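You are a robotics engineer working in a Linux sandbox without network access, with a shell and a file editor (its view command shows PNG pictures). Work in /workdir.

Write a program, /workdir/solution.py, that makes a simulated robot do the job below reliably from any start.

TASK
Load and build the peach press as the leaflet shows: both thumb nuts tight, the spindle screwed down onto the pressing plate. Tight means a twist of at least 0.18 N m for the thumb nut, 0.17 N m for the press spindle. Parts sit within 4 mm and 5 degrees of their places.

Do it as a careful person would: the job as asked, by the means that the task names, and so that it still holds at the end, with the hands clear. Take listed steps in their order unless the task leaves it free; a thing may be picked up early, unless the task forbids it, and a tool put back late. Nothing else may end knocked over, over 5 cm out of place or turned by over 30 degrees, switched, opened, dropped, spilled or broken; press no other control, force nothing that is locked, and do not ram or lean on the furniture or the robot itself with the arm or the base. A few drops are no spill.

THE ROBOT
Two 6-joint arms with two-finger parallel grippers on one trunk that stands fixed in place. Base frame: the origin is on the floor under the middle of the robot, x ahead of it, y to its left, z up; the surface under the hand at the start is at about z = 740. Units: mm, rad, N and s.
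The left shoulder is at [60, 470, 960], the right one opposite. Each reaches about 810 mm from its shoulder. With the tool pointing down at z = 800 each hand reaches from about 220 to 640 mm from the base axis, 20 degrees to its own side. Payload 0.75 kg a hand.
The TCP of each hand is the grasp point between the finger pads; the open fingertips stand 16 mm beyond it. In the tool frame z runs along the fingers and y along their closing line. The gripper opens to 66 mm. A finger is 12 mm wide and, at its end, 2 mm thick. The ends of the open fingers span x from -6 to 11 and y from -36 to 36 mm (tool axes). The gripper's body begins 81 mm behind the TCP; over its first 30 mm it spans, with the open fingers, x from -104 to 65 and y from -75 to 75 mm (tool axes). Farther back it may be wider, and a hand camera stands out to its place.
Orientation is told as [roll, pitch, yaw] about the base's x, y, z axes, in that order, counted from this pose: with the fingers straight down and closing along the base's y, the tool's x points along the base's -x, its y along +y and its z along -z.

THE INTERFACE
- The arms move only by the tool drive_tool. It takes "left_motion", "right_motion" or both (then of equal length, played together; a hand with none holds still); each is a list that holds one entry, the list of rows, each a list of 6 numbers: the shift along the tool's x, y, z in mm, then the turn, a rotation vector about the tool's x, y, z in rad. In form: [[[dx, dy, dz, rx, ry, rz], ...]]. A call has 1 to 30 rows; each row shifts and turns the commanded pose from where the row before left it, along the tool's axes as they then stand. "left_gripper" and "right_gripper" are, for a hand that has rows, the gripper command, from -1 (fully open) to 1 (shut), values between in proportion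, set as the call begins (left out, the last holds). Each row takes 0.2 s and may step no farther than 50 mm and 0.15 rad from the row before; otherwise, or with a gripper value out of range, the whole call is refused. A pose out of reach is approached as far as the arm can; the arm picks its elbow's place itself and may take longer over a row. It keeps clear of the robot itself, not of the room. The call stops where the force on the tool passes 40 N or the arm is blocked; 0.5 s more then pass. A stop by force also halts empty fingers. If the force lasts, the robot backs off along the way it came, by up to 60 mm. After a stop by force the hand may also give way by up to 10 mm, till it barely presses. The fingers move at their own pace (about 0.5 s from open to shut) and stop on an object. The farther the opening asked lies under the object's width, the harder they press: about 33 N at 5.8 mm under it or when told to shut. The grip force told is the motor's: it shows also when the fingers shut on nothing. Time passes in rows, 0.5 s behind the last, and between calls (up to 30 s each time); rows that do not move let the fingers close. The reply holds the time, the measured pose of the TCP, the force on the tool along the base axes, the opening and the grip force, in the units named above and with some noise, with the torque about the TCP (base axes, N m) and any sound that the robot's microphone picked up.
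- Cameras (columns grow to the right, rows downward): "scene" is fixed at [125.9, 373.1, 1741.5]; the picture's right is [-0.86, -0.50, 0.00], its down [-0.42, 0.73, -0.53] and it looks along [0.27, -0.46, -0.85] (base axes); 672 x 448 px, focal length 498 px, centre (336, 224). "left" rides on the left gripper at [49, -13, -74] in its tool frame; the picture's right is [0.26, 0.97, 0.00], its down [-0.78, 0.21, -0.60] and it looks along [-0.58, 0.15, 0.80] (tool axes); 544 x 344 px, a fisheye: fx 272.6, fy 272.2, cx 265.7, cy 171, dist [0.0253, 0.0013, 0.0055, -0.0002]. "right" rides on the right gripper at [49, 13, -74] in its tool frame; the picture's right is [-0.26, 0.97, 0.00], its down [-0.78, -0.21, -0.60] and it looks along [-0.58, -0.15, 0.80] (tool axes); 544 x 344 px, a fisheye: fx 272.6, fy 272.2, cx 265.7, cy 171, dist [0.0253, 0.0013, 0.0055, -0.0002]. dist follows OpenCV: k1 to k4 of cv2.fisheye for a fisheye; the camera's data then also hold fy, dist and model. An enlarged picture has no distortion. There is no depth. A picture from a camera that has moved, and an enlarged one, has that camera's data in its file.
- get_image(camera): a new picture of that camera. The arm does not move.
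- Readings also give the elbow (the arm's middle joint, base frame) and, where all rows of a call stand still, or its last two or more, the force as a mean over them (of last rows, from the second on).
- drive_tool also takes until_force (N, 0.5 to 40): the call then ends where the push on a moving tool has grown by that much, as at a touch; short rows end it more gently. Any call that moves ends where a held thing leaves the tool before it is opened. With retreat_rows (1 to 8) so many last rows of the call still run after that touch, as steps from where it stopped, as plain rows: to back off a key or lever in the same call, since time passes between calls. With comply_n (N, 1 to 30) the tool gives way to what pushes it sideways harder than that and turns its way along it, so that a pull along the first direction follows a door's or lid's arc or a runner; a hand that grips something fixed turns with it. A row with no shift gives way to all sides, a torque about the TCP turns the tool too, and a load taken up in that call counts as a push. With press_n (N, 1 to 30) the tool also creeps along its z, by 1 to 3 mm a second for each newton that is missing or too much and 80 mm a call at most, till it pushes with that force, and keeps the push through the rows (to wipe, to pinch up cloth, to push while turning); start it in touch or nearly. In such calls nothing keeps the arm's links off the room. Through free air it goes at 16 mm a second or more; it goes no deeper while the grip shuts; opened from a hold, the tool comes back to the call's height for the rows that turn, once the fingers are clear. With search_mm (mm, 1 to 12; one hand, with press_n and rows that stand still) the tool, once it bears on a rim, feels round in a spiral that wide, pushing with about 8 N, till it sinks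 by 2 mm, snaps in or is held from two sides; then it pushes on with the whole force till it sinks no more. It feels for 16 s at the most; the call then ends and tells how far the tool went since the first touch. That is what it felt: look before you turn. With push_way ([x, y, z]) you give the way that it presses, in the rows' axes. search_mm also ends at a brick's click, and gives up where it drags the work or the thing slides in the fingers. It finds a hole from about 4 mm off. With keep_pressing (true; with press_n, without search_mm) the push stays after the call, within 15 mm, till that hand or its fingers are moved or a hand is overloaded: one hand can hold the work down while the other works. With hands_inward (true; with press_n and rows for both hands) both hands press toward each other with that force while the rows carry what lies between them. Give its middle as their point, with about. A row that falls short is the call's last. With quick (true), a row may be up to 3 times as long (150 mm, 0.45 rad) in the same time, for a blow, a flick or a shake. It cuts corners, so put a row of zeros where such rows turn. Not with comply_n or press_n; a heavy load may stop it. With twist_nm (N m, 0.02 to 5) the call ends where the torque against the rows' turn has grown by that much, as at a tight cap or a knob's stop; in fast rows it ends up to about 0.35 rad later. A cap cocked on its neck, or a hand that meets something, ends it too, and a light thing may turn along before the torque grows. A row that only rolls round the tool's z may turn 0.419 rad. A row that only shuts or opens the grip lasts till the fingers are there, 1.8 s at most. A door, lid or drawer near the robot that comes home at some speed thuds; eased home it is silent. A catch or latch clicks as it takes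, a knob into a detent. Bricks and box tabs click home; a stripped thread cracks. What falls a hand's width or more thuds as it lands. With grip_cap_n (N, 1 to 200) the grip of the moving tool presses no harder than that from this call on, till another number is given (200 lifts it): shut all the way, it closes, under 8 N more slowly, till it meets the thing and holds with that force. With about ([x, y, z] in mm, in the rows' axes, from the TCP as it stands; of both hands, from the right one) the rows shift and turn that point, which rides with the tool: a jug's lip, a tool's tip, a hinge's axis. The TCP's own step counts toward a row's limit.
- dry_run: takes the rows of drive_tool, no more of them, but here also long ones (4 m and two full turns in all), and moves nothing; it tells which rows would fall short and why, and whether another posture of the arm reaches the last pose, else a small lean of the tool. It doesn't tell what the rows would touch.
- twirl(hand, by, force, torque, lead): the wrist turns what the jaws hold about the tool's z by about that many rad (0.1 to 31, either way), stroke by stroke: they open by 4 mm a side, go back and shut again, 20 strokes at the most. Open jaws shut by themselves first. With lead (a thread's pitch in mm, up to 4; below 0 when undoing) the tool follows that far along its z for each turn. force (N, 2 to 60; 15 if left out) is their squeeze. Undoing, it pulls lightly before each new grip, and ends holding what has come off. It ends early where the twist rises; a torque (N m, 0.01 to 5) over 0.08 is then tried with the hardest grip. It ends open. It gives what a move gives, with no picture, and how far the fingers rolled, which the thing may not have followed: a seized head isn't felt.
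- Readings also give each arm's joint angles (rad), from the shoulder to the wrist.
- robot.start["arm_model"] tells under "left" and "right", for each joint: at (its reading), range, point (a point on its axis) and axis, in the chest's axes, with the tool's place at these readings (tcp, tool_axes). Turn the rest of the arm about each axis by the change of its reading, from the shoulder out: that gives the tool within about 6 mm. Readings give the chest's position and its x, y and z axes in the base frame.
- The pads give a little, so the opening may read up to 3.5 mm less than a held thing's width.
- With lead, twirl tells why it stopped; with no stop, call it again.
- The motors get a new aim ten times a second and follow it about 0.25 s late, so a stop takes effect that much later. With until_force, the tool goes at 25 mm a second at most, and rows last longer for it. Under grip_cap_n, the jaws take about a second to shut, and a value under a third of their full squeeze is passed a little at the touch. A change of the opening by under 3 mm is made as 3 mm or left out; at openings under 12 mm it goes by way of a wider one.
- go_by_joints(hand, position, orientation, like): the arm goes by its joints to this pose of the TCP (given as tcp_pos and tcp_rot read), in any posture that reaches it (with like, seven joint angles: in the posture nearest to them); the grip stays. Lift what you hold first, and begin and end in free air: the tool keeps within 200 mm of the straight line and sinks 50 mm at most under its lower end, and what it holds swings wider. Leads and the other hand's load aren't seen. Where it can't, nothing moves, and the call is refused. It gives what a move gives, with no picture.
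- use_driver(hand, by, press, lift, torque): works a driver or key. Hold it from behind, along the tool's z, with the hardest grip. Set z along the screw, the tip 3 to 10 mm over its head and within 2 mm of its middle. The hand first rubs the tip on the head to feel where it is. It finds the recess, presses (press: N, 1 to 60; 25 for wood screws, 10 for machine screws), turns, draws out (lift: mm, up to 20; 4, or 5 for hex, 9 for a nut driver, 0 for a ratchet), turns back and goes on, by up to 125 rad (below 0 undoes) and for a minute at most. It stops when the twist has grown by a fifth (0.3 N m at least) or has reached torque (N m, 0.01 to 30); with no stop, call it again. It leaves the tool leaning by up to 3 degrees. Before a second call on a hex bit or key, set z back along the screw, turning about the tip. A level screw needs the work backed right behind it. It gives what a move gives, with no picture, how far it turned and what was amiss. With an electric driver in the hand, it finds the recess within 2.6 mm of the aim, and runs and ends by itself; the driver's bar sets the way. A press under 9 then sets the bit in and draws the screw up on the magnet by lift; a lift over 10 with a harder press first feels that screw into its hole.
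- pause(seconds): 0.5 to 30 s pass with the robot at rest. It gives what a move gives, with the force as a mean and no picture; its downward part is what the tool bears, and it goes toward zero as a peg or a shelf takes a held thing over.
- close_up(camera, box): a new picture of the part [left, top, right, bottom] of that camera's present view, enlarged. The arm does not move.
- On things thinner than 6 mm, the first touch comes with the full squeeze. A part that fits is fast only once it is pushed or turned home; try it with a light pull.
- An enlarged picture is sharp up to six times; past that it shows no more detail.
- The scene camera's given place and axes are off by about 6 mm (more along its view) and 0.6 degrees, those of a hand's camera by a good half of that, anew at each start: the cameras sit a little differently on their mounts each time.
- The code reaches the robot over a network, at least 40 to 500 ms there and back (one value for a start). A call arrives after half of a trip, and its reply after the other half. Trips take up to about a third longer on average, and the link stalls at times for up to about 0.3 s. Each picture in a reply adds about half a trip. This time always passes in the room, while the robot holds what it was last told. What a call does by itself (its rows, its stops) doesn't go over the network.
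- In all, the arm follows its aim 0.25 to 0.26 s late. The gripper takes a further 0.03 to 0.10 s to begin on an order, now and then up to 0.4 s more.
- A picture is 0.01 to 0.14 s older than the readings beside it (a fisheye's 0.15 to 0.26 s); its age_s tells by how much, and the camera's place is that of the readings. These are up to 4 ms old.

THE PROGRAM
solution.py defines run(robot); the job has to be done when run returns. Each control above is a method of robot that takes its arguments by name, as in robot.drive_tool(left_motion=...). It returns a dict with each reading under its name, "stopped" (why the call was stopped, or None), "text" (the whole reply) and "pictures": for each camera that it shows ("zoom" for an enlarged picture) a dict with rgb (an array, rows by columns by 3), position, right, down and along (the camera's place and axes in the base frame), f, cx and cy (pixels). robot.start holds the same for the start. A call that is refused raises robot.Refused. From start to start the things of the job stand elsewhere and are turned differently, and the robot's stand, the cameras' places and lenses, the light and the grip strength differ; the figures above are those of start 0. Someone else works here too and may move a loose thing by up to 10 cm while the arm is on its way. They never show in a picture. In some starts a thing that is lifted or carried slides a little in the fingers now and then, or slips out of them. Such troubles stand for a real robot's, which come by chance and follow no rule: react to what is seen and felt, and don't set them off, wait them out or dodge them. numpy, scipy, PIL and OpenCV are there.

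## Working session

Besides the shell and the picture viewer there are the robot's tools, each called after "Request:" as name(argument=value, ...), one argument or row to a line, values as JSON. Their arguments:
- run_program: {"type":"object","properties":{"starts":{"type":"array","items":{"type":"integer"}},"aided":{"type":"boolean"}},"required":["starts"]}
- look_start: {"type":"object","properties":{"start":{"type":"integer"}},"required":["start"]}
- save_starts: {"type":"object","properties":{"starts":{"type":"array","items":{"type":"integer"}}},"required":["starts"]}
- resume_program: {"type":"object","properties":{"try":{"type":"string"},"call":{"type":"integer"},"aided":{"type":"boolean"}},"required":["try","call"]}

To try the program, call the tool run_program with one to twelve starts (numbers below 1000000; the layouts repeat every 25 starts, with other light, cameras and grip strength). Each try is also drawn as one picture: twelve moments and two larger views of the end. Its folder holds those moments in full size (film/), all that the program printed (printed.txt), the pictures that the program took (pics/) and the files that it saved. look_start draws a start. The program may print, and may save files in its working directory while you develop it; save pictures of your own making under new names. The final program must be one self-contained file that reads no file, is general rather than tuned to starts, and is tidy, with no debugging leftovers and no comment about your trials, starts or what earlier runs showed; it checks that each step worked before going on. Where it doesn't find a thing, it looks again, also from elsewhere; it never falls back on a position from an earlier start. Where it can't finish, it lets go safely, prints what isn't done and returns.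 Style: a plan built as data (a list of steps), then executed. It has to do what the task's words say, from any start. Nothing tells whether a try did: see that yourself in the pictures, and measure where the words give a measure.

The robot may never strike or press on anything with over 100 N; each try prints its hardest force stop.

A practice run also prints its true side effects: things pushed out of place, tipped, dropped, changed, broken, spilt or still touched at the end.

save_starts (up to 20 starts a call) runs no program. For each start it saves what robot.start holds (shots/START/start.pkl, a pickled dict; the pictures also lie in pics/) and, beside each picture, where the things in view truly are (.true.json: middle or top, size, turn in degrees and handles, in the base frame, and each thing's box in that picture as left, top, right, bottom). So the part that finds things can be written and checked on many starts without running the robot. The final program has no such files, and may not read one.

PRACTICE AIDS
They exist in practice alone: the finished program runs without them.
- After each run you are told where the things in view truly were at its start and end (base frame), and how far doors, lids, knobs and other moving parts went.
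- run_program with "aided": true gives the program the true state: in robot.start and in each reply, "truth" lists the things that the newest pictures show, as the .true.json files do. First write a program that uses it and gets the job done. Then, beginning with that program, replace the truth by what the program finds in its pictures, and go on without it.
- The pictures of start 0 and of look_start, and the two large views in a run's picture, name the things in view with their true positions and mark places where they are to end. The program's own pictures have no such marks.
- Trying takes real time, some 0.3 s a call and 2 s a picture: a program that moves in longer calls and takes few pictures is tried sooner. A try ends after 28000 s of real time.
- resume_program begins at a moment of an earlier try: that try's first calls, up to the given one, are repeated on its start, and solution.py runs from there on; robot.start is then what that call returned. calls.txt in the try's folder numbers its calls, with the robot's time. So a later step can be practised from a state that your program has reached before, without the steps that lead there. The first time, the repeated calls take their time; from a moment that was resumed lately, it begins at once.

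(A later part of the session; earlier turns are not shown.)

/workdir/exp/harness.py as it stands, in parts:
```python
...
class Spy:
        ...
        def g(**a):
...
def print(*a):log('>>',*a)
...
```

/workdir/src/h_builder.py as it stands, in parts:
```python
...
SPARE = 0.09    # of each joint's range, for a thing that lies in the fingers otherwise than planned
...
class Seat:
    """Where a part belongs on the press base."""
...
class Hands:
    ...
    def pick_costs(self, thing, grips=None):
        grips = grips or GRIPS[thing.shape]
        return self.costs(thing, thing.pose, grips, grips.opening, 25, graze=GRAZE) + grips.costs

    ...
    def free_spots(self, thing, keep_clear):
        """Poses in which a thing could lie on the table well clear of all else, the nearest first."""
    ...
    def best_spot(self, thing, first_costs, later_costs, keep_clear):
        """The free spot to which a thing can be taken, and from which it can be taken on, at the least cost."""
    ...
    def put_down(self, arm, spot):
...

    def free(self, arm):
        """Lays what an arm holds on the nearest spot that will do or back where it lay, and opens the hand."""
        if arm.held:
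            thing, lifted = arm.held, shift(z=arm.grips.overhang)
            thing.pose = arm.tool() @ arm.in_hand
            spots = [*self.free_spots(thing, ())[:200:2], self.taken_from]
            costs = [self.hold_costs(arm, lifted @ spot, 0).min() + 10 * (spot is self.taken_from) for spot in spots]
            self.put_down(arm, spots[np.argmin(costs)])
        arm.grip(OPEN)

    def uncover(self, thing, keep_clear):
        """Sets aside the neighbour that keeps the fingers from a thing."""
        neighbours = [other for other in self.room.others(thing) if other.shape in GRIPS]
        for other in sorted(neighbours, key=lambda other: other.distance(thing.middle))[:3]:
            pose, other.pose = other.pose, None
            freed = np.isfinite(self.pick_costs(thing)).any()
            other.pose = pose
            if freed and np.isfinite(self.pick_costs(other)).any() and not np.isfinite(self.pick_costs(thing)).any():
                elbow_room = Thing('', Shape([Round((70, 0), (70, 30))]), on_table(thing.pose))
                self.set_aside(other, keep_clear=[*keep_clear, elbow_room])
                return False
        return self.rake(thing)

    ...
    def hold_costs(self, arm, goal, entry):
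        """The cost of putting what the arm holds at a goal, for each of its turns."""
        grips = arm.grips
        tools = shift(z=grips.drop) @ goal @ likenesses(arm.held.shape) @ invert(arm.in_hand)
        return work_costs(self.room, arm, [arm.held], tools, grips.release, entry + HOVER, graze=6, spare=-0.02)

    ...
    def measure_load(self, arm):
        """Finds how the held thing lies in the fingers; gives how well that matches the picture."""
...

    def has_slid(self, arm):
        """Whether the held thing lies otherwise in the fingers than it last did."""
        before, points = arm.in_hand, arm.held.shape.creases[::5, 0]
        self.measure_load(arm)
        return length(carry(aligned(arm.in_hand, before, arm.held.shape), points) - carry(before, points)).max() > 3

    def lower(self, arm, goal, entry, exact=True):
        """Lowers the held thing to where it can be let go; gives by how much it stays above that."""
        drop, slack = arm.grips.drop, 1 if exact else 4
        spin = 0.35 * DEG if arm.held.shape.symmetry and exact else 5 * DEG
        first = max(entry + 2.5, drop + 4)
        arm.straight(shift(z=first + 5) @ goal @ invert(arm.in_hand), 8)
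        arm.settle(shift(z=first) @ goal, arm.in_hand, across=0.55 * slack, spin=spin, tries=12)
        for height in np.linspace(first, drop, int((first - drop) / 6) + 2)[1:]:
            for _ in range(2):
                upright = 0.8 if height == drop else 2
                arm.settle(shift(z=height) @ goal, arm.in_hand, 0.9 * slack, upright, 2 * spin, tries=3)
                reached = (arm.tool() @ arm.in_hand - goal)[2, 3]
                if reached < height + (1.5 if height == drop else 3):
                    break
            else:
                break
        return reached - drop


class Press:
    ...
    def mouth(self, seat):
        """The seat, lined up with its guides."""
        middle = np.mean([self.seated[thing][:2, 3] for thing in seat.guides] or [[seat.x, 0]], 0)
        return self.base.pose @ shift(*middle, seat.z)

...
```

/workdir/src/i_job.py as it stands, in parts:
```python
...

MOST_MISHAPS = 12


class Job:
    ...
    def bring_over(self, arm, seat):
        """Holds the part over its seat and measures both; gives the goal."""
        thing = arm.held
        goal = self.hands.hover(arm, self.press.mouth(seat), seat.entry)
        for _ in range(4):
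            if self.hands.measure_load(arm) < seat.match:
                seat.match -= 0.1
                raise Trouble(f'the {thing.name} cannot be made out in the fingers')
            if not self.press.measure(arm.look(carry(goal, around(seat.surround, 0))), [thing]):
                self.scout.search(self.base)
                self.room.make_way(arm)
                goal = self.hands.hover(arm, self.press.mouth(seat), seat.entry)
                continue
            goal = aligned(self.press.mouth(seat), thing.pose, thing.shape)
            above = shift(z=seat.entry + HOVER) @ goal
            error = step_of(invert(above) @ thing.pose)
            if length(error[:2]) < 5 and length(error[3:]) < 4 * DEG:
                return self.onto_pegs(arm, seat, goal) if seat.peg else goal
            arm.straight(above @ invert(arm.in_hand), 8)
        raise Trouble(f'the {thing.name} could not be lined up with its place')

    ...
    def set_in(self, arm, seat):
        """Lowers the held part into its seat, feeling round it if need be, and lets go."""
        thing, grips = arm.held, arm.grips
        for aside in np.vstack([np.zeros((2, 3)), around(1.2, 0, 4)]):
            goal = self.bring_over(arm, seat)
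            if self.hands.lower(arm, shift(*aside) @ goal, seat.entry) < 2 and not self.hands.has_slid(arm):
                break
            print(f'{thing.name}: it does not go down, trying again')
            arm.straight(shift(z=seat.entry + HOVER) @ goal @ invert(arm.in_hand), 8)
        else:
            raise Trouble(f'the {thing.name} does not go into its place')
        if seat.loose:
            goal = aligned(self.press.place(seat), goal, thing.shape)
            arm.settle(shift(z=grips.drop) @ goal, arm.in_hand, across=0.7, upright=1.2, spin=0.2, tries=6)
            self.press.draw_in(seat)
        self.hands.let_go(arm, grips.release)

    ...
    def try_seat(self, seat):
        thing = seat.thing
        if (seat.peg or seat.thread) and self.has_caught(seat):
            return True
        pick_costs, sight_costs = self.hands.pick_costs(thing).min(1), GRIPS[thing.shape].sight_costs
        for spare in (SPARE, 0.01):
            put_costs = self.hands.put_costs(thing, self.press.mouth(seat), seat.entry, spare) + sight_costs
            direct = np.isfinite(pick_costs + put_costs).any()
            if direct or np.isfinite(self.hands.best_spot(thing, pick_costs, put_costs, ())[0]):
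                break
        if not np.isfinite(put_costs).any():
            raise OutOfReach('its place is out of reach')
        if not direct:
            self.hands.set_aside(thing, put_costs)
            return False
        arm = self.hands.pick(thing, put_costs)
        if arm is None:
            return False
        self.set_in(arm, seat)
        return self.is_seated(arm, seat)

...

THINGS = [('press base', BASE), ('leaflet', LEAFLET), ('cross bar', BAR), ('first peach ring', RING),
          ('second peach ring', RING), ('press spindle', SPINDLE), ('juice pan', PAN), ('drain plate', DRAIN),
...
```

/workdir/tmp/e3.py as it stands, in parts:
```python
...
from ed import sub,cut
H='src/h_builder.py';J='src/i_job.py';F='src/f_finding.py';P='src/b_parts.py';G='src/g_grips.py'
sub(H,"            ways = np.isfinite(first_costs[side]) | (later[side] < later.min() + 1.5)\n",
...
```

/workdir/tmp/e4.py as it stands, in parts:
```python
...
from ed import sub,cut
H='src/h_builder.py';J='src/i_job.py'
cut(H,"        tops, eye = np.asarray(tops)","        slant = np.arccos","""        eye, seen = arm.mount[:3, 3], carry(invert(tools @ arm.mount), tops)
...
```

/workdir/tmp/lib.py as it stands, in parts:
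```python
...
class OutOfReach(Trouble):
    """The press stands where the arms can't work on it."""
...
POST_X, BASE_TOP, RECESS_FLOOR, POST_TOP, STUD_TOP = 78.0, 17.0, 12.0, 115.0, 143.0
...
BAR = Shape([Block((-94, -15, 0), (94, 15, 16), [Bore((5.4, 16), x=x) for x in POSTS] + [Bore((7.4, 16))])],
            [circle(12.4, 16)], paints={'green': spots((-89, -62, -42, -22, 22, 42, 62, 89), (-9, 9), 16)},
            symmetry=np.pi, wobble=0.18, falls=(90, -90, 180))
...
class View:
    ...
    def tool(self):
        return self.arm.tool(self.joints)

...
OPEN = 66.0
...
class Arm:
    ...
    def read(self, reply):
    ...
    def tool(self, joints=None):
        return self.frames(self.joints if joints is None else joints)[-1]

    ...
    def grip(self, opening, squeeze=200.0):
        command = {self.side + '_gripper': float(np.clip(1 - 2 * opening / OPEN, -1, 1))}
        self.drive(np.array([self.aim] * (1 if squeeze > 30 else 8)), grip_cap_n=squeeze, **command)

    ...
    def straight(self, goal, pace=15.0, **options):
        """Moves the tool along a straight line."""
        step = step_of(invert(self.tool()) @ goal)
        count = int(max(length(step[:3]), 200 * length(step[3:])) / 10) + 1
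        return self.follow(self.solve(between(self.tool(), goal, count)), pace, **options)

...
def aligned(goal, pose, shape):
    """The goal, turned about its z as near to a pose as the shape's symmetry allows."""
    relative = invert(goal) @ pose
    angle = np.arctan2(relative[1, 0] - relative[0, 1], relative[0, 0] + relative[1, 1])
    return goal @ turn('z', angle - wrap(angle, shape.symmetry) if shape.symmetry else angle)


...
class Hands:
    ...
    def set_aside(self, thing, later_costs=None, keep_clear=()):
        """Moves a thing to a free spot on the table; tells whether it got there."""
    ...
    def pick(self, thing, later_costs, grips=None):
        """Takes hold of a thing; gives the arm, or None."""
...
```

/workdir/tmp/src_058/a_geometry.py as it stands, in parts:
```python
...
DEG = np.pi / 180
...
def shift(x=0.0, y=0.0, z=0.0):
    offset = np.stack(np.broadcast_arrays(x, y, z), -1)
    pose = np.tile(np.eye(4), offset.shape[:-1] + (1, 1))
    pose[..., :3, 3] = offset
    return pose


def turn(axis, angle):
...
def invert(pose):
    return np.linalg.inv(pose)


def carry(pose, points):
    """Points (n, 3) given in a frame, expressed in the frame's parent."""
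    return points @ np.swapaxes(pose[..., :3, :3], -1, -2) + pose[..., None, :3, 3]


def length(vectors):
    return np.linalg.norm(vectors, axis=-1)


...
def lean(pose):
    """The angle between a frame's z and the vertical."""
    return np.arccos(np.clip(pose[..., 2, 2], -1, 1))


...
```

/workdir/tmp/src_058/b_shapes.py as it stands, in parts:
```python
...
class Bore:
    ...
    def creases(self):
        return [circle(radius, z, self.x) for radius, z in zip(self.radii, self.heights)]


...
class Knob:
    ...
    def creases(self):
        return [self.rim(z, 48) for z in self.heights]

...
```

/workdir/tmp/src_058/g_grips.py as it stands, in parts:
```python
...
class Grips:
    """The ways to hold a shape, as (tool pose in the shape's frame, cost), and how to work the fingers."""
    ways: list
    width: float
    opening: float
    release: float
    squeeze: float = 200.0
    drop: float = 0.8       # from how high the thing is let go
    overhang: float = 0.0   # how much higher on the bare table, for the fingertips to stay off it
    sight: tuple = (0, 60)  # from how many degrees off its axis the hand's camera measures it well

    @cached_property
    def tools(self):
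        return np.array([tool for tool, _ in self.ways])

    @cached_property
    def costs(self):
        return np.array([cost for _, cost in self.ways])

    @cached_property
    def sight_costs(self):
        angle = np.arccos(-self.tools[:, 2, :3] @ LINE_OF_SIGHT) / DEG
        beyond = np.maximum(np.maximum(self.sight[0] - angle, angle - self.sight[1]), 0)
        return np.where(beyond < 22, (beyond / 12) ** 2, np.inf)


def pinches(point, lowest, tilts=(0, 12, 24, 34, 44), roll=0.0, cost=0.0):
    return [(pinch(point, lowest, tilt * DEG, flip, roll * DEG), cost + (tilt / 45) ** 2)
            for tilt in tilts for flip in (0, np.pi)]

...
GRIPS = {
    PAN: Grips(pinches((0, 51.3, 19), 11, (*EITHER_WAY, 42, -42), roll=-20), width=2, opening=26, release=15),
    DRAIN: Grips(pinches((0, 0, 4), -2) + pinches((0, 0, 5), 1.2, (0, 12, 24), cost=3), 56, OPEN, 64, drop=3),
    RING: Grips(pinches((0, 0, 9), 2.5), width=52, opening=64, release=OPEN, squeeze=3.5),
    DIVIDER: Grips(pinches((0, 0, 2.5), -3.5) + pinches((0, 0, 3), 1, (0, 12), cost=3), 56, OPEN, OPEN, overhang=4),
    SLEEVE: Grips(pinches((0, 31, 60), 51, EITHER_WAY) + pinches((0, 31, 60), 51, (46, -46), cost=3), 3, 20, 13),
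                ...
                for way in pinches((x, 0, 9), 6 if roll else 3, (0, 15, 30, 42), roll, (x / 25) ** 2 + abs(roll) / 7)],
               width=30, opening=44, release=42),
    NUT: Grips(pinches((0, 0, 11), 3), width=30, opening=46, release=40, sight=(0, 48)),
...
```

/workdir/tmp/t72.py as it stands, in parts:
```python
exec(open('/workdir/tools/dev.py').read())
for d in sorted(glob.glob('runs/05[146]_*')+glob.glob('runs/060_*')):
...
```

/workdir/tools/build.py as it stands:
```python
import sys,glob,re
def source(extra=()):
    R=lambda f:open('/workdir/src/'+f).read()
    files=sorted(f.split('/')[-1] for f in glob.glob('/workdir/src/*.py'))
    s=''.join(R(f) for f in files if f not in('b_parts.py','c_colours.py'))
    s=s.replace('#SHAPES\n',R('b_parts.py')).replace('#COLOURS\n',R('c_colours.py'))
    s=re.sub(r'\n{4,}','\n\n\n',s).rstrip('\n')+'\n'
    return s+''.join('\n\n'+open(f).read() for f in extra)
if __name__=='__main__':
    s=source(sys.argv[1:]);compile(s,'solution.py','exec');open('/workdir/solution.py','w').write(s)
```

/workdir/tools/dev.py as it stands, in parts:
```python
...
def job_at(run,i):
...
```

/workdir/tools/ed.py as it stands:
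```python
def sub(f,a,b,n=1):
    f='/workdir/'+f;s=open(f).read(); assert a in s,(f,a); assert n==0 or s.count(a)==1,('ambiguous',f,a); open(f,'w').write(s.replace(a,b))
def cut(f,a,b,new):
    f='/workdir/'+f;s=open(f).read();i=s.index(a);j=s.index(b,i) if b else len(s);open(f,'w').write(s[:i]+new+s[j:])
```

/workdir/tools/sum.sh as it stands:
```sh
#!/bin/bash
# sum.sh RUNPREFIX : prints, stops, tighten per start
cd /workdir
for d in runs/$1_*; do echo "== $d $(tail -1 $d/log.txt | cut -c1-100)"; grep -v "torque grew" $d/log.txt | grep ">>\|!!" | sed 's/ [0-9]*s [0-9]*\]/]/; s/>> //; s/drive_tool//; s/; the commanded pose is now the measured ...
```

```bash
cd /workdir && cp -r src tmp/src_060 && cat > tmp/e.py <<'E'
import sys;sys.path.insert(0,'tools')
from ed import *
sub('src/g_grips.py',"    sight: tuple = (0, 60)  # from how many degrees off its axis the hand's camera measures it well\n",
"    sight: tuple = (0, 60)  # from how many degrees off its axis the hand's camera measures it well\n    square: bool = False    # whether the pads should lie flat on it when it is seated\n")
sub('src/g_grips.py',"""        return np.where(beyond < 22, (beyond / 12) ** 2, np.inf)
""","""        return np.where(beyond < 22, (beyond / 12) ** 2, np.inf)

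    @cached_property
    def slant_costs(self):
        return np.where(self.square & (np.abs(self.tools[:, 2, 1]) > 0.1), np.inf, 0)
""")
sub('src/g_grips.py',"               width=30, opening=44, release=42),","               width=30, opening=44, release=42, square=True),")
sub('src/i_job.py',"""        pick_costs, sight_costs = self.hands.pick_costs(thing).min(1), GRIPS[thing.shape].sight_costs
        for spare in (SPARE, 0.01):
            put_costs = self.hands.put_costs(thing, self.press.mouth(seat), seat.entry, spare) + sight_costs
""","""        pick_costs, grips = self.hands.pick_costs(thing).min(1), GRIPS[thing.shape]
        for spare, demands in ((SPARE, grips.sight_costs + grips.slant_costs), (0.01, grips.sight_costs)):
            put_costs = self.hands.put_costs(thing, self.press.mouth(seat), seat.entry, spare) + demands
""")
cut('src/h_builder.py',"    def has_slid(self","    def lower(",'''    def is_held_up(self, arm):
        """Whether some of the held thing has slid up in the fingers since it was last measured."""
        before, points = arm.in_hand, arm.held.shape.creases[::5, 0]
        self.measure_load(arm)
        slide = carry(aligned(arm.in_hand, before, arm.held.shape), points) - carry(before, points)
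        return (slide @ arm.tool()[2, :3]).max() > 3

''')
sub('src/i_job.py',"and not self.hands.has_slid(arm):","and not self.hands.is_held_up(arm):")
sub('src/i_job.py',"""            arm.straight(above @ invert(arm.in_hand), 8)
        raise""","""            if length(error[3:]) > 20 * DEG:
                break
            arm.straight(above @ invert(arm.in_hand), 8)
        raise""")
cut('src/h_builder.py',"    def free(self, arm):","    def uncover(",'''    def free(self, arm):
        """Lays what an arm holds on the nearest spot that will do, aslant if need be, and opens the hand."""
        if arm.held:
            thing, points = arm.held, arm.held.shape.creases[:, 0]
            thing.pose = arm.tool() @ arm.in_hand
            spots = np.array([*self.free_spots(thing, ())[:200:2], self.taken_from])
            for slant in np.radians([0, 20, 40, 60]):
                tilted = spots @ turn('y', slant)
                rise = carry(spots, points)[..., 2].min(1) - carry(tilted, points)[..., 2].min(1)
                tilted = shift(z=rise) @ tilted
                costs = [self.hold_costs(arm, shift(z=arm.grips.overhang) @ spot, 0).min() for spot in tilted]
                costs[-1] += 10
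                if np.isfinite(min(costs)):
                    break
            self.put_down(arm, tilted[np.argmin(costs)])
        arm.grip(OPEN)

''')
E
python tmp/e.py; sed -n '/^def shift/,/^def [a-z]*(/p;/^def aligned/,/^$/p;/^def likenesses/,/^$/p' src/a_geometry.py src/b_shapes.py | head -40; cat > tmp/t73.py <<'E'
exec(open('/workdir/tools/dev.py').read())
job=job_at('060_start90',99);h=job.hands;arm=job.arms[1];th=arm.held;arm.grips=GRIPS[BAR];h.taken_from=shift(256,-399,740)
h.put_down=lambda a,s:print('put',s[:3,3],lean(s)/DEG,h.hold_costs(a,s,0));arm.grip=lambda o:None
t=time.time();h.free(arm);print(time.time()-t)
for r in('060_start82','060_start87','060_start78'):
    job=job_at(r,10);h=job.hands;th=job.named['cross bar'];g=GRIPS[BAR];seat=Seat(th,POST_TOP,entry=28)
    pk=h.pick_costs(th).min(1);put=h.put_costs(th,job.press.mouth(seat),28)+g.sight_costs
    t=time.time();c=h.best_spot(th,pk,put+g.slant_costs,())
    print(r,(pk+put).min(),(pk+put+g.slant_costs).min(),c[0],c[1][:2,3],time.time()-t)
E
python tmp/t73.py
```

```text
def shift(x=0.0, y=0.0, z=0.0):
    offset = np.stack(np.broadcast_arrays(x, y, z), -1)
    pose = np.tile(np.eye(4), offset.shape[:-1] + (1, 1))
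    pose[..., :3, 3] = offset
    return pose


def turn(axis, angle):
put [ 307.   -480.    772.15] 19.999999999999993 [0.83  inf]
0.40944957733154297
060_start82 4.561212054859605 inf 7.401827792935348 [ 422. -488.] 0.6328628063201904
060_start87 3.574066387564482 14.507822578174466 5.379020369307877 [ 280. -384.] 0.9408679008483887
060_start78 3.8692935738740006 7.146043771664875 6.3227868024524 [ 564. -182.] 0.6933741569519043
```

```bash
cd /workdir && cat > tmp/e.py <<'E'
import sys;sys.path.insert(0,'tools')
from ed import *
cut('src/i_job.py',"            direct = np.isfinite(pick_costs + put_costs).any()","        arm = self.hands.pick(thing, put_costs)",'''            direct, relayed = (pick_costs + put_costs).min(), np.inf
            if direct > RELAY_COST:
                relayed = RELAY_COST + self.hands.best_spot(thing, pick_costs, put_costs, ())[0]
            if np.isfinite(min(direct, relayed)):
                break
        if not np.isfinite(put_costs).any():
            raise OutOfReach('its place is out of reach')
        if direct >= relayed:
            self.hands.set_aside(thing, put_costs)
            return False
''')
sub('src/i_job.py',"MOST_MISHAPS = 12\n","MOST_MISHAPS = 12\nRELAY_COST = 7.0    # of laying a part down on its way, to take it up by a better grip or with the other hand\n")
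E
python tmp/e.py; sed -n '/    def try_seat/,/    def seat_part/p' src/i_job.py; awk 'length>120 {print FILENAME": "FNR}' src/*.py;  tools/go.sh - - None - False
```

```text
    def try_seat(self, seat):
        thing = seat.thing
        if (seat.peg or seat.thread) and self.has_caught(seat):
            return True
        pick_costs, grips = self.hands.pick_costs(thing).min(1), GRIPS[thing.shape]
        for spare, demands in ((SPARE, grips.sight_costs + grips.slant_costs), (0.01, grips.sight_costs)):
            put_costs = self.hands.put_costs(thing, self.press.mouth(seat), seat.entry, spare) + demands
            direct, relayed = (pick_costs + put_costs).min(), np.inf
            if direct > RELAY_COST:
                relayed = RELAY_COST + self.hands.best_spot(thing, pick_costs, put_costs, ())[0]
            if np.isfinite(min(direct, relayed)):
                break
        if not np.isfinite(put_costs).any():
            raise OutOfReach('its place is out of reach')
        if direct >= relayed:
            self.hands.set_aside(thing, put_costs)
            return False
        arm = self.hands.pick(thing, put_costs)
        if arm is None:
            return False
        self.set_in(arm, seat)
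        return self.is_seated(arm, seat)

    def seat_part(self, name, guides=(), **place):
```

Request:
run_program(
  starts=[90,107,112,75,77,79,81,93],
  aided=true,
)

```text
start 90: the program ran to its end; ended at 1567 s after 1111 calls; force stops 0; side effects: none; picture: runs/061_start90/film.png
truly, at the start (base frame, mm): press base middle [432.0, -6.0, 811.0], turned -39.0 degrees; juice pan middle [263.0, 205.0, 753.0], turned 179.0 degrees; drain plate middle [448.0, 267.0, 764.0], turned -88.0 degrees; press sleeve middle [308.0, 387.0, 773.0], turned -177.0 degrees; peach ring middle [247.0, -241.0, 752.0], turned -103.0 degrees; divider plate middle [444.0, 352.0, 762.0], turned -88.0 degrees; peach ring middle [229.0, -315.0, 752.0], turned -103.0 degrees; pressing plate middle [451.0, 182.0, 779.0], turned -88.0 degrees; cross bar middle [303.0, -423.0, 748.0], turned 163.0 degrees; thumb nut middle [277.0, -123.0, 748.0], turned 104.0 degrees; thumb nut middle [363.0, -387.0, 748.0], turned 84.0 degrees; press spindle middle [705.0, -362.0, 756.0], turned -14.0 degrees; fruit dish middle [238.0, -278.0, 744.0], turned -103.0 degrees; spindle rest middle [457.0, -310.0, 760.0], turned -90.0 degrees; plate board middle [448.0, 267.0, 750.0], turned -88.0 degrees; leaflet middle [692.0, 65.0, 873.0], turned -84.0 degrees
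truly, at the end (base frame, mm): press base middle [337.0, -35.0, 811.0], turned -11.0 degrees; juice pan middle [338.0, -35.0, 765.0], turned -82.0 degrees; drain plate middle [338.0, -35.0, 760.0], turned 172.0 degrees; press sleeve middle [339.0, -35.0, 789.0], turned -116.0 degrees; peach ring middle [336.0, -36.0, 772.0], turned 156.0 degrees; peach ring middle [338.0, -36.0, 793.0], turned 38.0 degrees; pressing plate middle [339.0, -35.0, 820.0], turned 123.0 degrees; cross bar middle [337.0, -35.0, 863.0], turned 169.0 degrees; thumb nut middle [414.0, -49.0, 879.0], turned -62.0 degrees; thumb nut middle [260.0, -20.0, 879.0], turned 129.0 degrees; press spindle middle [337.0, -35.0, 879.0], turned 8.0 degrees; spindle rest middle [457.0, -310.0, 760.0], turned -90.0 degrees; plate board middle [448.0, 267.0, 750.0], turned -88.0 degrees; fruit dish middle [238.0, -278.0, 744.0], turned -103.0 degrees

start 107: the program ran to its end; ended at 1725 s after 1119 calls; force stops 1, the hardest at 40 N; side effects: none; picture: runs/061_start107/film.png
truly, at the start (base frame, mm): press base middle [437.0, -96.0, 811.0], turned 173.0 degrees; juice pan middle [399.0, 158.0, 753.0], turned 126.0 degrees; drain plate middle [617.0, 167.0, 764.0], turned -68.0 degrees; press sleeve middle [420.0, 294.0, 773.0], turned 109.0 degrees; peach ring middle [461.0, -254.0, 752.0], turned -89.0 degrees; divider plate middle [585.0, 246.0, 762.0], turned -68.0 degrees; peach ring middle [461.0, -330.0, 752.0], turned -89.0 degrees; pressing plate middle [649.0, 88.0, 779.0], turned -68.0 degrees; cross bar middle [701.0, -293.0, 748.0], turned 83.0 degrees; thumb nut middle [347.0, -264.0, 748.0], turned 49.0 degrees; thumb nut middle [740.0, -420.0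, 748.0], turned -82.0 degrees; press spindle middle [572.0, -459.0, 756.0], turned 95.0 degrees; fruit dish middle [461.0, -292.0, 744.0], turned -89.0 degrees; spindle rest middle [605.0, -344.0, 760.0], turned -82.0 degrees
truly, at the end (base frame, mm): press base middle [391.0, -84.0, 811.0], turned 177.0 degrees; juice pan middle [391.0, -84.0, 765.0], turned -169.0 degrees; drain plate middle [391.0, -85.0, 760.0], turned -114.0 degrees; press sleeve middle [393.0, -85.0, 789.0], turned -117.0 degrees; peach ring middle [390.0, -85.0, 772.0], turned -110.0 degrees; divider plate middle [391.0, -85.0, 782.0], turned -86.0 degrees; peach ring middle [392.0, -85.0, 793.0], turned -66.0 degrees; pressing plate middle [393.0, -84.0, 820.0], turned -110.0 degrees; cross bar middle [390.0, -84.0, 863.0], turned 177.0 degrees; thumb nut middle [313.0, -79.0, 879.0], turned 50.0 degrees; thumb nut middle [469.0, -88.0, 879.0], turned -114.0 degrees; press spindle middle [390.0, -84.0, 879.0], turned 156.0 degrees; fruit dish middle [461.0, -292.0, 744.0], turned -89.0 degrees; spindle rest middle [605.0, -344.0, 760.0], turned -82.0 degrees

start 112: the program ran to its end; ended at 1583 s after 1073 calls; force stops 0; side effects: none; picture: runs/061_start112/film.png
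truly, at the start (base frame, mm): press base middle [308.0, -139.0, 811.0], turned 175.0 degrees; juice pan middle [352.0, 47.0, 753.0], turned -5.0 degrees; drain plate middle [581.0, 259.0, 764.0], turned -89.0 degrees; press sleeve middle [297.0, 332.0, 773.0], turned 2.0 degrees; peach ring middle [385.0, -404.0, 752.0], turned -115.0 degrees; divider plate middle [579.0, 344.0, 762.0], turned -89.0 degrees; peach ring middle [353.0, -473.0, 752.0], turned -115.0 degrees; pressing plate middle [582.0, 174.0, 779.0], turned -89.0 degrees; cross bar middle [306.0, -446.0, 753.0], turned 67.0 degrees; thumb nut middle [542.0, -40.0, 748.0], turned -129.0 degrees; thumb nut middle [618.0, -93.0, 748.0], turned -64.0 degrees; press spindle middle [589.0, -280.0, 756.0], turned 148.0 degrees; spindle rest middle [507.0, -360.0, 760.0], turned -90.0 degrees; fruit dish middle [369.0, -438.0, 744.0], turned -115.0 degrees; plate board middle [581.0, 259.0, 750.0], turned -89.0 degrees
truly, at the end (base frame, mm): press base middle [308.0, -139.0, 811.0], turned 175.0 degrees; juice pan middle [309.0, -141.0, 765.0], turned 17.0 degrees; drain plate middle [309.0, -140.0, 760.0], turned -86.0 degrees; press sleeve middle [310.0, -140.0, 789.0], turned 123.0 degrees; pressing plate middle [310.0, -140.0, 820.0], turned 148.0 degrees; cross bar middle [309.0, -139.0, 863.0], turned -5.0 degrees; thumb nut middle [230.0, -132.0, 879.0], turned 16.0 degrees; thumb nut middle [386.0, -146.0, 879.0], turned 33.0 degrees; press spindle middle [309.0, -139.0, 879.0], turned -118.0 degrees; fruit dish middle [369.0, -438.0, 744.0], turned -115.0 degrees; spindle rest middle [507.0, -360.0, 760.0], turned -90.0 degrees

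start 75: the program ran to its end; ended at 1553 s after 1061 calls; force stops 0; side effects: none; picture: runs/061_start75/film.png
truly, at the start (base frame, mm): press base middle [418.0, -176.0, 811.0], turned 6.0 degrees; juice pan middle [427.0, 89.0, 753.0], turned -103.0 degrees; drain plate middle [681.0, 151.0, 764.0], turned -122.0 degrees; press sleeve middle [486.0, 281.0, 773.0], turned 105.0 degrees; peach ring middle [375.0, -426.0, 752.0], turned -87.0 degrees; divider plate middle [725.0, 224.0, 762.0], turned -122.0 degrees; peach ring middle [379.0, -502.0, 752.0], turned -87.0 degrees; pressing plate middle [636.0, 79.0, 779.0], turned -122.0 degrees; cross bar middle [523.0, -391.0, 752.0], turned 16.0 degrees; thumb nut middle [508.0, -296.0, 748.0], turned 1.0 degrees; press spindle middle [729.0, -533.0, 756.0], turned 26.0 degrees; fruit dish middle [377.0, -464.0, 744.0], turned -87.0 degrees; plate board middle [681.0, 151.0, 750.0], turned -122.0 degrees; spindle rest middle [593.0, -490.0, 760.0], turned -95.0 degrees
truly, at the end (base frame, mm): press base middle [398.0, -104.0, 811.0], turned -23.0 degrees; juice pan middle [398.0, -104.0, 765.0], turned -62.0 degrees; drain plate middle [397.0, -104.0, 760.0], turned -41.0 degrees; press sleeve middle [397.0, -103.0, 789.0], turned -85.0 degrees; peach ring middle [397.0, -106.0, 772.0], turned -3.0 degrees; divider plate middle [398.0, -104.0, 782.0], turned 174.0 degrees; pressing plate middle [398.0, -103.0, 820.0], turned -173.0 degrees; cross bar middle [397.0, -104.0, 863.0], turned -23.0 degrees; thumb nut middle [326.0, -73.0, 879.0], turned -54.0 degrees; thumb nut middle [470.0, -134.0, 879.0], turned 3.0 degrees; press spindle middle [397.0, -104.0, 879.0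], turned -174.0 degrees; fruit dish middle [377.0, -464.0, 744.0], turned -87.0 degrees; spindle rest middle [593.0, -490.0, 760.0], turned -95.0 degrees

start 77: the program ran to its end; ended at 1448 s after 1038 calls; force stops 0; side effects: none; picture: runs/061_start77/film.png
truly, at the start (base frame, mm): press base middle [379.0, -16.0, 811.0], turned 135.0 degrees; juice pan middle [249.0, 397.0, 753.0], turned -165.0 degrees; drain plate middle [566.0, 297.0, 764.0], turned -66.0 degrees; press sleeve middle [402.0, 361.0, 773.0], turned -64.0 degrees; peach ring middle [301.0, -212.0, 752.0], turned -106.0 degrees; divider plate middle [531.0, 374.0, 762.0], turned -66.0 degrees; peach ring middle [280.0, -285.0, 752.0], turned -106.0 degrees; pressing plate middle [601.0, 219.0, 779.0], turned -66.0 degrees; cross bar middle [564.0, -2.0, 748.0], turned 69.0 degrees; thumb nut middle [395.0, -460.0, 748.0], turned 73.0 degrees; thumb nut middle [596.0, -243.0, 748.0], turned 31.0 degrees; press spindle middle [423.0, -357.0, 756.0], turned 98.0 degrees; spindle rest middle [507.0, -310.0, 760.0], turned -90.0 degrees; fruit dish middle [291.0, -249.0, 744.0], turned -106.0 degrees; plate board middle [566.0, 297.0, 750.0], turned -66.0 degrees
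truly, at the end (base frame, mm): press base middle [322.0, -45.0, 811.0], turned 157.0 degrees; juice pan middle [323.0, -44.0, 765.0], turned -141.0 degrees; press sleeve middle [323.0, -44.0, 789.0], turned 146.0 degrees; peach ring middle [323.0, -46.0, 793.0], turned -6.0 degrees; divider plate middle [323.0, -44.0, 782.0], turned 139.0 degrees; peach ring middle [322.0, -45.0, 772.0], turned -38.0 degrees; pressing plate middle [323.0, -45.0, 820.0], turned -101.0 degrees; cross bar middle [322.0, -45.0, 863.0], turned 157.0 degrees; thumb nut middle [250.0, -15.0, 879.0], turned 96.0 degrees; thumb nut middle [394.0, -75.0, 879.0], turned 44.0 degrees; press spindle middle [322.0, -45.0, 879.0], turned 171.0 degrees; spindle rest middle [507.0, -310.0, 760.0], turned -90.0 degrees; fruit dish middle [291.0, -249.0, 744.0], turned -106.0 degrees; plate board middle [566.0, 297.0, 750.0], turned -66.0 degrees

start 79: the program ran to its end; ended at 1689 s after 1017 calls; force stops 0; side effects: none; picture: runs/061_start79/film.png
truly, at the start (base frame, mm): press base middle [467.0, -108.0, 811.0], turned 178.0 degrees; juice pan middle [307.0, 330.0, 753.0], turned 11.0 degrees; drain plate middle [493.0, 275.0, 764.0], turned -72.0 degrees; press sleeve middle [358.0, 85.0, 773.0], turned -165.0 degrees; peach ring middle [277.0, -364.0, 752.0], turned -96.0 degrees; divider plate middle [467.0, 356.0, 762.0], turned -72.0 degrees; peach ring middle [269.0, -440.0, 752.0], turned -96.0 degrees; pressing plate middle [520.0, 194.0, 779.0], turned -72.0 degrees; cross bar middle [605.0, -364.0, 763.0], turned -123.0 degrees; thumb nut middle [265.0, -232.0, 748.0], turned -10.0 degrees; thumb nut middle [449.0, -355.0, 748.0], turned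 -141.0 degrees; press spindle middle [398.0, -516.0, 756.0], turned -175.0 degrees; fruit dish middle [273.0, -402.0, 744.0], turned -96.0 degrees; spindle rest middle [581.0, -361.0, 760.0], turned -73.0 degrees; plate board middle [493.0, 275.0, 750.0], turned -72.0 degrees
truly, at the end (base frame, mm): press base middle [357.0, -86.0, 811.0], turned 173.0 degrees; juice pan middle [357.0, -86.0, 765.0], turned 94.0 degrees; press sleeve middle [357.0, -85.0, 789.0], turned 68.0 degrees; peach ring middle [357.0, -88.0, 772.0], turned -121.0 degrees; divider plate middle [358.0, -86.0, 782.0], turned -2.0 degrees; peach ring middle [359.0, -87.0, 793.0], turned -86.0 degrees; pressing plate middle [357.0, -85.0, 820.0], turned -87.0 degrees; cross bar middle [357.0, -86.0, 863.0], turned 173.0 degrees; thumb nut middle [435.0, -95.0, 879.0], turned 78.0 degrees; thumb nut middle [280.0, -76.0, 879.0], turned -99.0 degrees; press spindle middle [357.0, -86.0, 879.0], turned -147.0 degrees; fruit dish middle [273.0, -402.0, 744.0], turned -96.0 degrees; spindle rest middle [581.0, -361.0, 760.0], turned -73.0 degrees; plate board middle [493.0, 275.0, 750.0], turned -72.0 degrees

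start 81: the program ran to its end; ended at 1899 s after 1046 calls; force stops 0; side effects: none; picture: runs/061_start81/film.png
truly, at the start (base frame, mm): press base middle [511.0, 11.0, 811.0], turned 83.0 degrees; juice pan middle [417.0, 201.0, 753.0], turned -80.0 degrees; drain plate middle [574.0, 281.0, 764.0], turned -107.0 degrees; press sleeve middle [421.0, 443.0, 773.0], turned 161.0 degrees; peach ring middle [314.0, -225.0, 752.0], turned -84.0 degrees; divider plate middle [599.0, 363.0, 762.0], turned -107.0 degrees; peach ring middle [322.0, -300.0, 752.0], turned -84.0 degrees; pressing plate middle [548.0, 200.0, 779.0], turned -107.0 degrees; cross bar middle [501.0, -279.0, 752.0], turned 124.0 degrees; thumb nut middle [740.0, -401.0, 748.0], turned 16.0 degrees; thumb nut middle [446.0, -476.0, 748.0], turned 153.0 degrees; press spindle middle [358.0, -404.0, 756.0], turned 178.0 degrees; fruit dish middle [318.0, -262.0, 744.0], turned -84.0 degrees; spindle rest middle [563.0, -351.0, 760.0], turned -92.0 degrees; plate board middle [574.0, 281.0, 750.0], turned -107.0 degrees; leaflet middle [742.0, -87.0, 873.0], turned -94.0 degrees
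truly, at the end (base frame, mm): press base middle [361.0, -83.0, 811.0], turned -21.0 degrees; juice pan middle [360.0, -83.0, 765.0], turned -28.0 degrees; drain plate middle [361.0, -84.0, 760.0], turned -111.0 degrees; press sleeve middle [361.0, -84.0, 789.0], turned -34.0 degrees; peach ring middle [360.0, -85.0, 793.0], turned -150.0 degrees; divider plate middle [362.0, -83.0, 782.0], turned -142.0 degrees; peach ring middle [361.0, -83.0, 772.0], turned -44.0 degrees; pressing plate middle [361.0, -85.0, 820.0], turned -138.0 degrees; cross bar middle [360.0, -83.0, 863.0], turned 159.0 degrees; thumb nut middle [288.0, -56.0, 879.0], turned -36.0 degrees; thumb nut middle [434.0, -111.0, 879.0], turned -175.0 degrees; press spindle middle [360.0, -83.0, 879.0], turned -16.0 degrees; spindle rest middle [563.0, -352.0, 760.0], turned -92.0 degrees; fruit dish middle [318.0, -262.0, 744.0], turned -84.0 degrees; plate board middle [574.0, 281.0, 750.0], turned -107.0 degrees

start 93: the program ran to its end; ended at 1970 s after 1195 calls; force stops 0; side effects: none; picture: runs/061_start93/film.png
truly, at the start (base frame, mm): press base middle [635.0, -190.0, 811.0], turned -158.0 degrees; juice pan middle [370.0, -265.0, 753.0], turned -18.0 degrees; drain plate middle [519.0, 73.0, 764.0], turned -84.0 degrees; press sleeve middle [398.0, 265.0, 773.0], turned -144.0 degrees; peach ring middle [393.0, -414.0, 752.0], turned -92.0 degrees; divider plate middle [510.0, 157.0, 762.0], turned -84.0 degrees; peach ring middle [390.0, -489.0, 752.0], turned -92.0 degrees; pressing plate middle [528.0, -12.0, 779.0], turned -84.0 degrees; cross bar middle [503.0, -416.0, 748.0], turned -109.0 degrees; thumb nut middle [369.0, -121.0, 748.0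], turned 146.0 degrees; thumb nut middle [667.0, -499.0, 748.0], turned 66.0 degrees; press spindle middle [385.0, -622.0, 756.0], turned -147.0 degrees; fruit dish middle [391.0, -452.0, 744.0], turned -92.0 degrees; spindle rest middle [607.0, -460.0, 760.0], turned -90.0 degrees; plate board middle [519.0, 73.0, 750.0], turned -84.0 degrees
truly, at the end (base frame, mm): press base middle [435.0, -256.0, 811.0], turned -164.0 degrees; juice pan middle [434.0, -256.0, 765.0], turned -2.0 degrees; drain plate middle [435.0, -256.0, 760.0], turned -8.0 degrees; press sleeve middle [434.0, -256.0, 789.0], turned -107.0 degrees; peach ring middle [434.0, -256.0, 772.0], turned -89.0 degrees; divider plate middle [435.0, -256.0, 782.0], turned -114.0 degrees; peach ring middle [435.0, -256.0, 793.0], turned -138.0 degrees; pressing plate middle [436.0, -256.0, 820.0], turned -29.0 degrees; cross bar middle [434.0, -256.0, 863.0], turned -164.0 degrees; thumb nut middle [510.0, -235.0, 879.0], turned 105.0 degrees; thumb nut middle [360.0, -277.0, 879.0], turned 76.0 degrees; press spindle middle [434.0, -256.0, 879.0], turned -135.0 degrees; fruit dish middle [391.0, -452.0, 744.0], turned -92.0 degrees; spindle rest middle [607.0, -460.0, 760.0], turned -90.0 degrees
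```

```bash
cd /workdir && tools/sum.sh 061 | sed 's/\[[0-9]*\] [a-z ]*: tight at \([0-9.]*\) N m/T\1/g'
```

```text
== runs/061_start107 [1119 1724s 2687] == end
[352] second peach ring: it does not sit well, taking it up again [550] !!  ['stops so far: 1, the hardest at 40 N', 'stopped in row 5 (right hand): the force on the tool passe [550] The right arm was stopped on its way. T0.37 T0.34 T0.34 
== runs/061_start112 [1073 1583s 2409] == end
[354] !!  ['stopped in row 7 (left hand): the held thing left the tool'] [354] press sleeve: the press sleeve slipped out of the fingers [356] press sleeve: looking for it again T0.34 T0.34 T0.33 
== runs/061_start75 [1061 1552s 2387] == end
[485] pressing plate: it does not go down, trying again T0.39 T0.35 T0.39 
== runs/061_start77 [1038 1448s 2265] == end
[476] cross bar: looking for it again [505] cross bar: no hold, trying again T0.34 T0.34 T0.36 
== runs/061_start79 [1017 1689s 2588] == end
[99] !!  ['stops so far: 1', 'stopped in row 19 (left hand): the arm was blocked'] T0.35 T0.36 T0.33 
== runs/061_start81 [1046 1899s 2722] == end
T0.34 T0.36 T0.34 
== runs/061_start90 [1111 1567s 2455] == end
[271] first peach ring: it does not sit well, taking it up again T0.34 T0.36 T0.34 
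== runs/061_start93 [1195 1970s 2749] == end
[91] juice pan: looking for it again [622] !!  ['stopped in row 1 (right hand): the held thing left the tool'] [622] cross bar: the cross bar slipped out of the fingers [624] cross bar: looking for it again T0.34 [854] !!  ['stopped in row 6 (right hand): the held thing left the tool'] [854] second nut: the second nut slipped out of the fingers [856] second nut: looking for it again T0.36 T0.35 
```

```bash
cd /workdir && cp -r src tmp/src_061; awk '$1>=547 && $1<=553' runs/061_start107/trace.txt | cut -c1-135; awk '$1>=581 && $1<=587' runs/060_start82/trace.txt | cut -c1-135; grep -h "found" runs/061_start107/log.txt | cut -c1-120; python tools/build.py && sed -n 1,32p solution.py && python - <<'E'
import ast,re
s=open('/workdir/solution.py').read();t=ast.parse(s)
names=[n.name for n in ast.walk(t) if isinstance(n,(ast.FunctionDef,ast.ClassDef))]+[x.id for n in t.body if isinstance(n,ast.Assign) for tg in n.targets for x in ast.walk(tg) if isinstance(x,ast.Name)]+[a.asname or a.name for n in t.body if isinstance(n,(ast.Import,ast.ImportFrom)) for a in n.names]
print('unused',[n for n in set(names) if len(re.findall(r'\b'+re.escape(n)+r'\b',s))<2])
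print(re.findall(r'.*(?:truth|aided|debug|TODO|pickle|open\(|start \d|\brun[s]? \d|trial).*',s))
print(len(s.split('\n')))
E
```

```text
547 812 r grip<grasp<pick 1 [702.3, -305.7, 774.3] [0.1, 1.14, 0.77, 0.66, 0.91, -1.64] F [12, 1, 3] o 31.6 
548 814 r follow<straight<pick 7 [698.5, -306.1, 781.6] [0.1, 1.13, 0.76, 0.64, 0.95, -1.61] F [13, 2, -7] o 29.9 
549 816 r follow<travel<hover 3 [695.2, -306.9, 789.1] [0.1, 1.11, 0.76, 0.62, 0.98, -1.58] F [-1, 1, -7] o 29.6 
550 818 r follow<travel<hover 30 [700.2, -306.8, 823.5] [0.1, 1.05, 0.77, 0.62, 0.98, -1.53] F [10, 0, -2] o 29.6 STOP
551 819 r take_aim<travel<hover J [700.1, -306.9, 822.2] [0.1, 1.05, 0.78, 0.62, 0.98, -1.54] F [-4, -2, -3] o 29.6 
552 821 r follow<travel<hover 7 [697.3, -306.2, 875.2] [0.1, 0.98, 0.73, 0.58, 1.09, -1.47] F [0, 0, -7] o 29.6 
553 828 r follow<travel<hover 30 [611.9, -357.4, 916.1] [0.07, 0.72, 1.0, 0.38, 1.34, 0.26] F [17, 1, -3] o 29.6 
581 848 r grip<grasp<pick 1 [699.0, -303.4, 768.3] [0.18, 1.17, 0.65, 0.32, 0.98, 1.78] F [15, 2, 2] o 31.5 
582 850 r follow<straight<pick 6 [695.6, -304.5, 779.4] [0.18, 1.15, 0.64, 0.3, 1.03, 1.8] F [-5, -2, -6] o 29.8 
583 851 r follow<travel<hover 2 [693.8, -304.7, 778.0] [0.18, 1.15, 0.64, 0.3, 1.04, 1.8] F [15, 2, -8] o 29.8 
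584 852 r follow<travel<hover 19 [684.4, -294.5, 776.5] [0.19, 1.14, 0.66, 0.31, 1.06, 1.77] F [-13, -2, -1] o 29.8 STOP
585 854 r take_aim<travel<hover J [683.6, -294.7, 775.1] [0.19, 1.14, 0.66, 0.31, 1.06, 1.77] F [-3, -2, -2] o 29.8 
586 856 r follow<travel<hover 9 [682.0, -293.9, 872.2] [0.19, 1.06, 0.51, 0.29, 1.31, 1.82] F [-5, -1, -6] o 29.8 
587 862 r follow<travel<hover 26 [383.5, -95.8, 927.5] [0.68, 0.48, 1.4, 0.49, 1.24, 0.78] F [4, 2, -1] o 29.8 
[84 151s 263] found press base [435, -102, 812]; leaflet [822, 52, 872]; cross bar [697, -302, 748]; first peach ring [4
"""Builds the peach press with two arms, guided by the hand cameras.

Units are mm, rad and N. A pose is a 4x4 matrix; most functions also take stacks of them.
"""
from contextlib import contextmanager, suppress
from dataclasses import dataclass, field, replace
from functools import cached_property
from itertools import product

import cv2
import numpy as np
from scipy.optimize import least_squares
from scipy.spatial.transform import Rotation

TABLE = 740.0
DEG = np.pi / 180


class Trouble(Exception):
    """A step did not go as planned."""


class OutOfReach(Trouble):
    """The press stands where the arms can't work on it."""


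class Stuck(Trouble):
    """A part on its thread does not go where it should."""


class Slipped(Trouble):
    """The held thing is gone from the fingers."""
unused []
[]
2525
```

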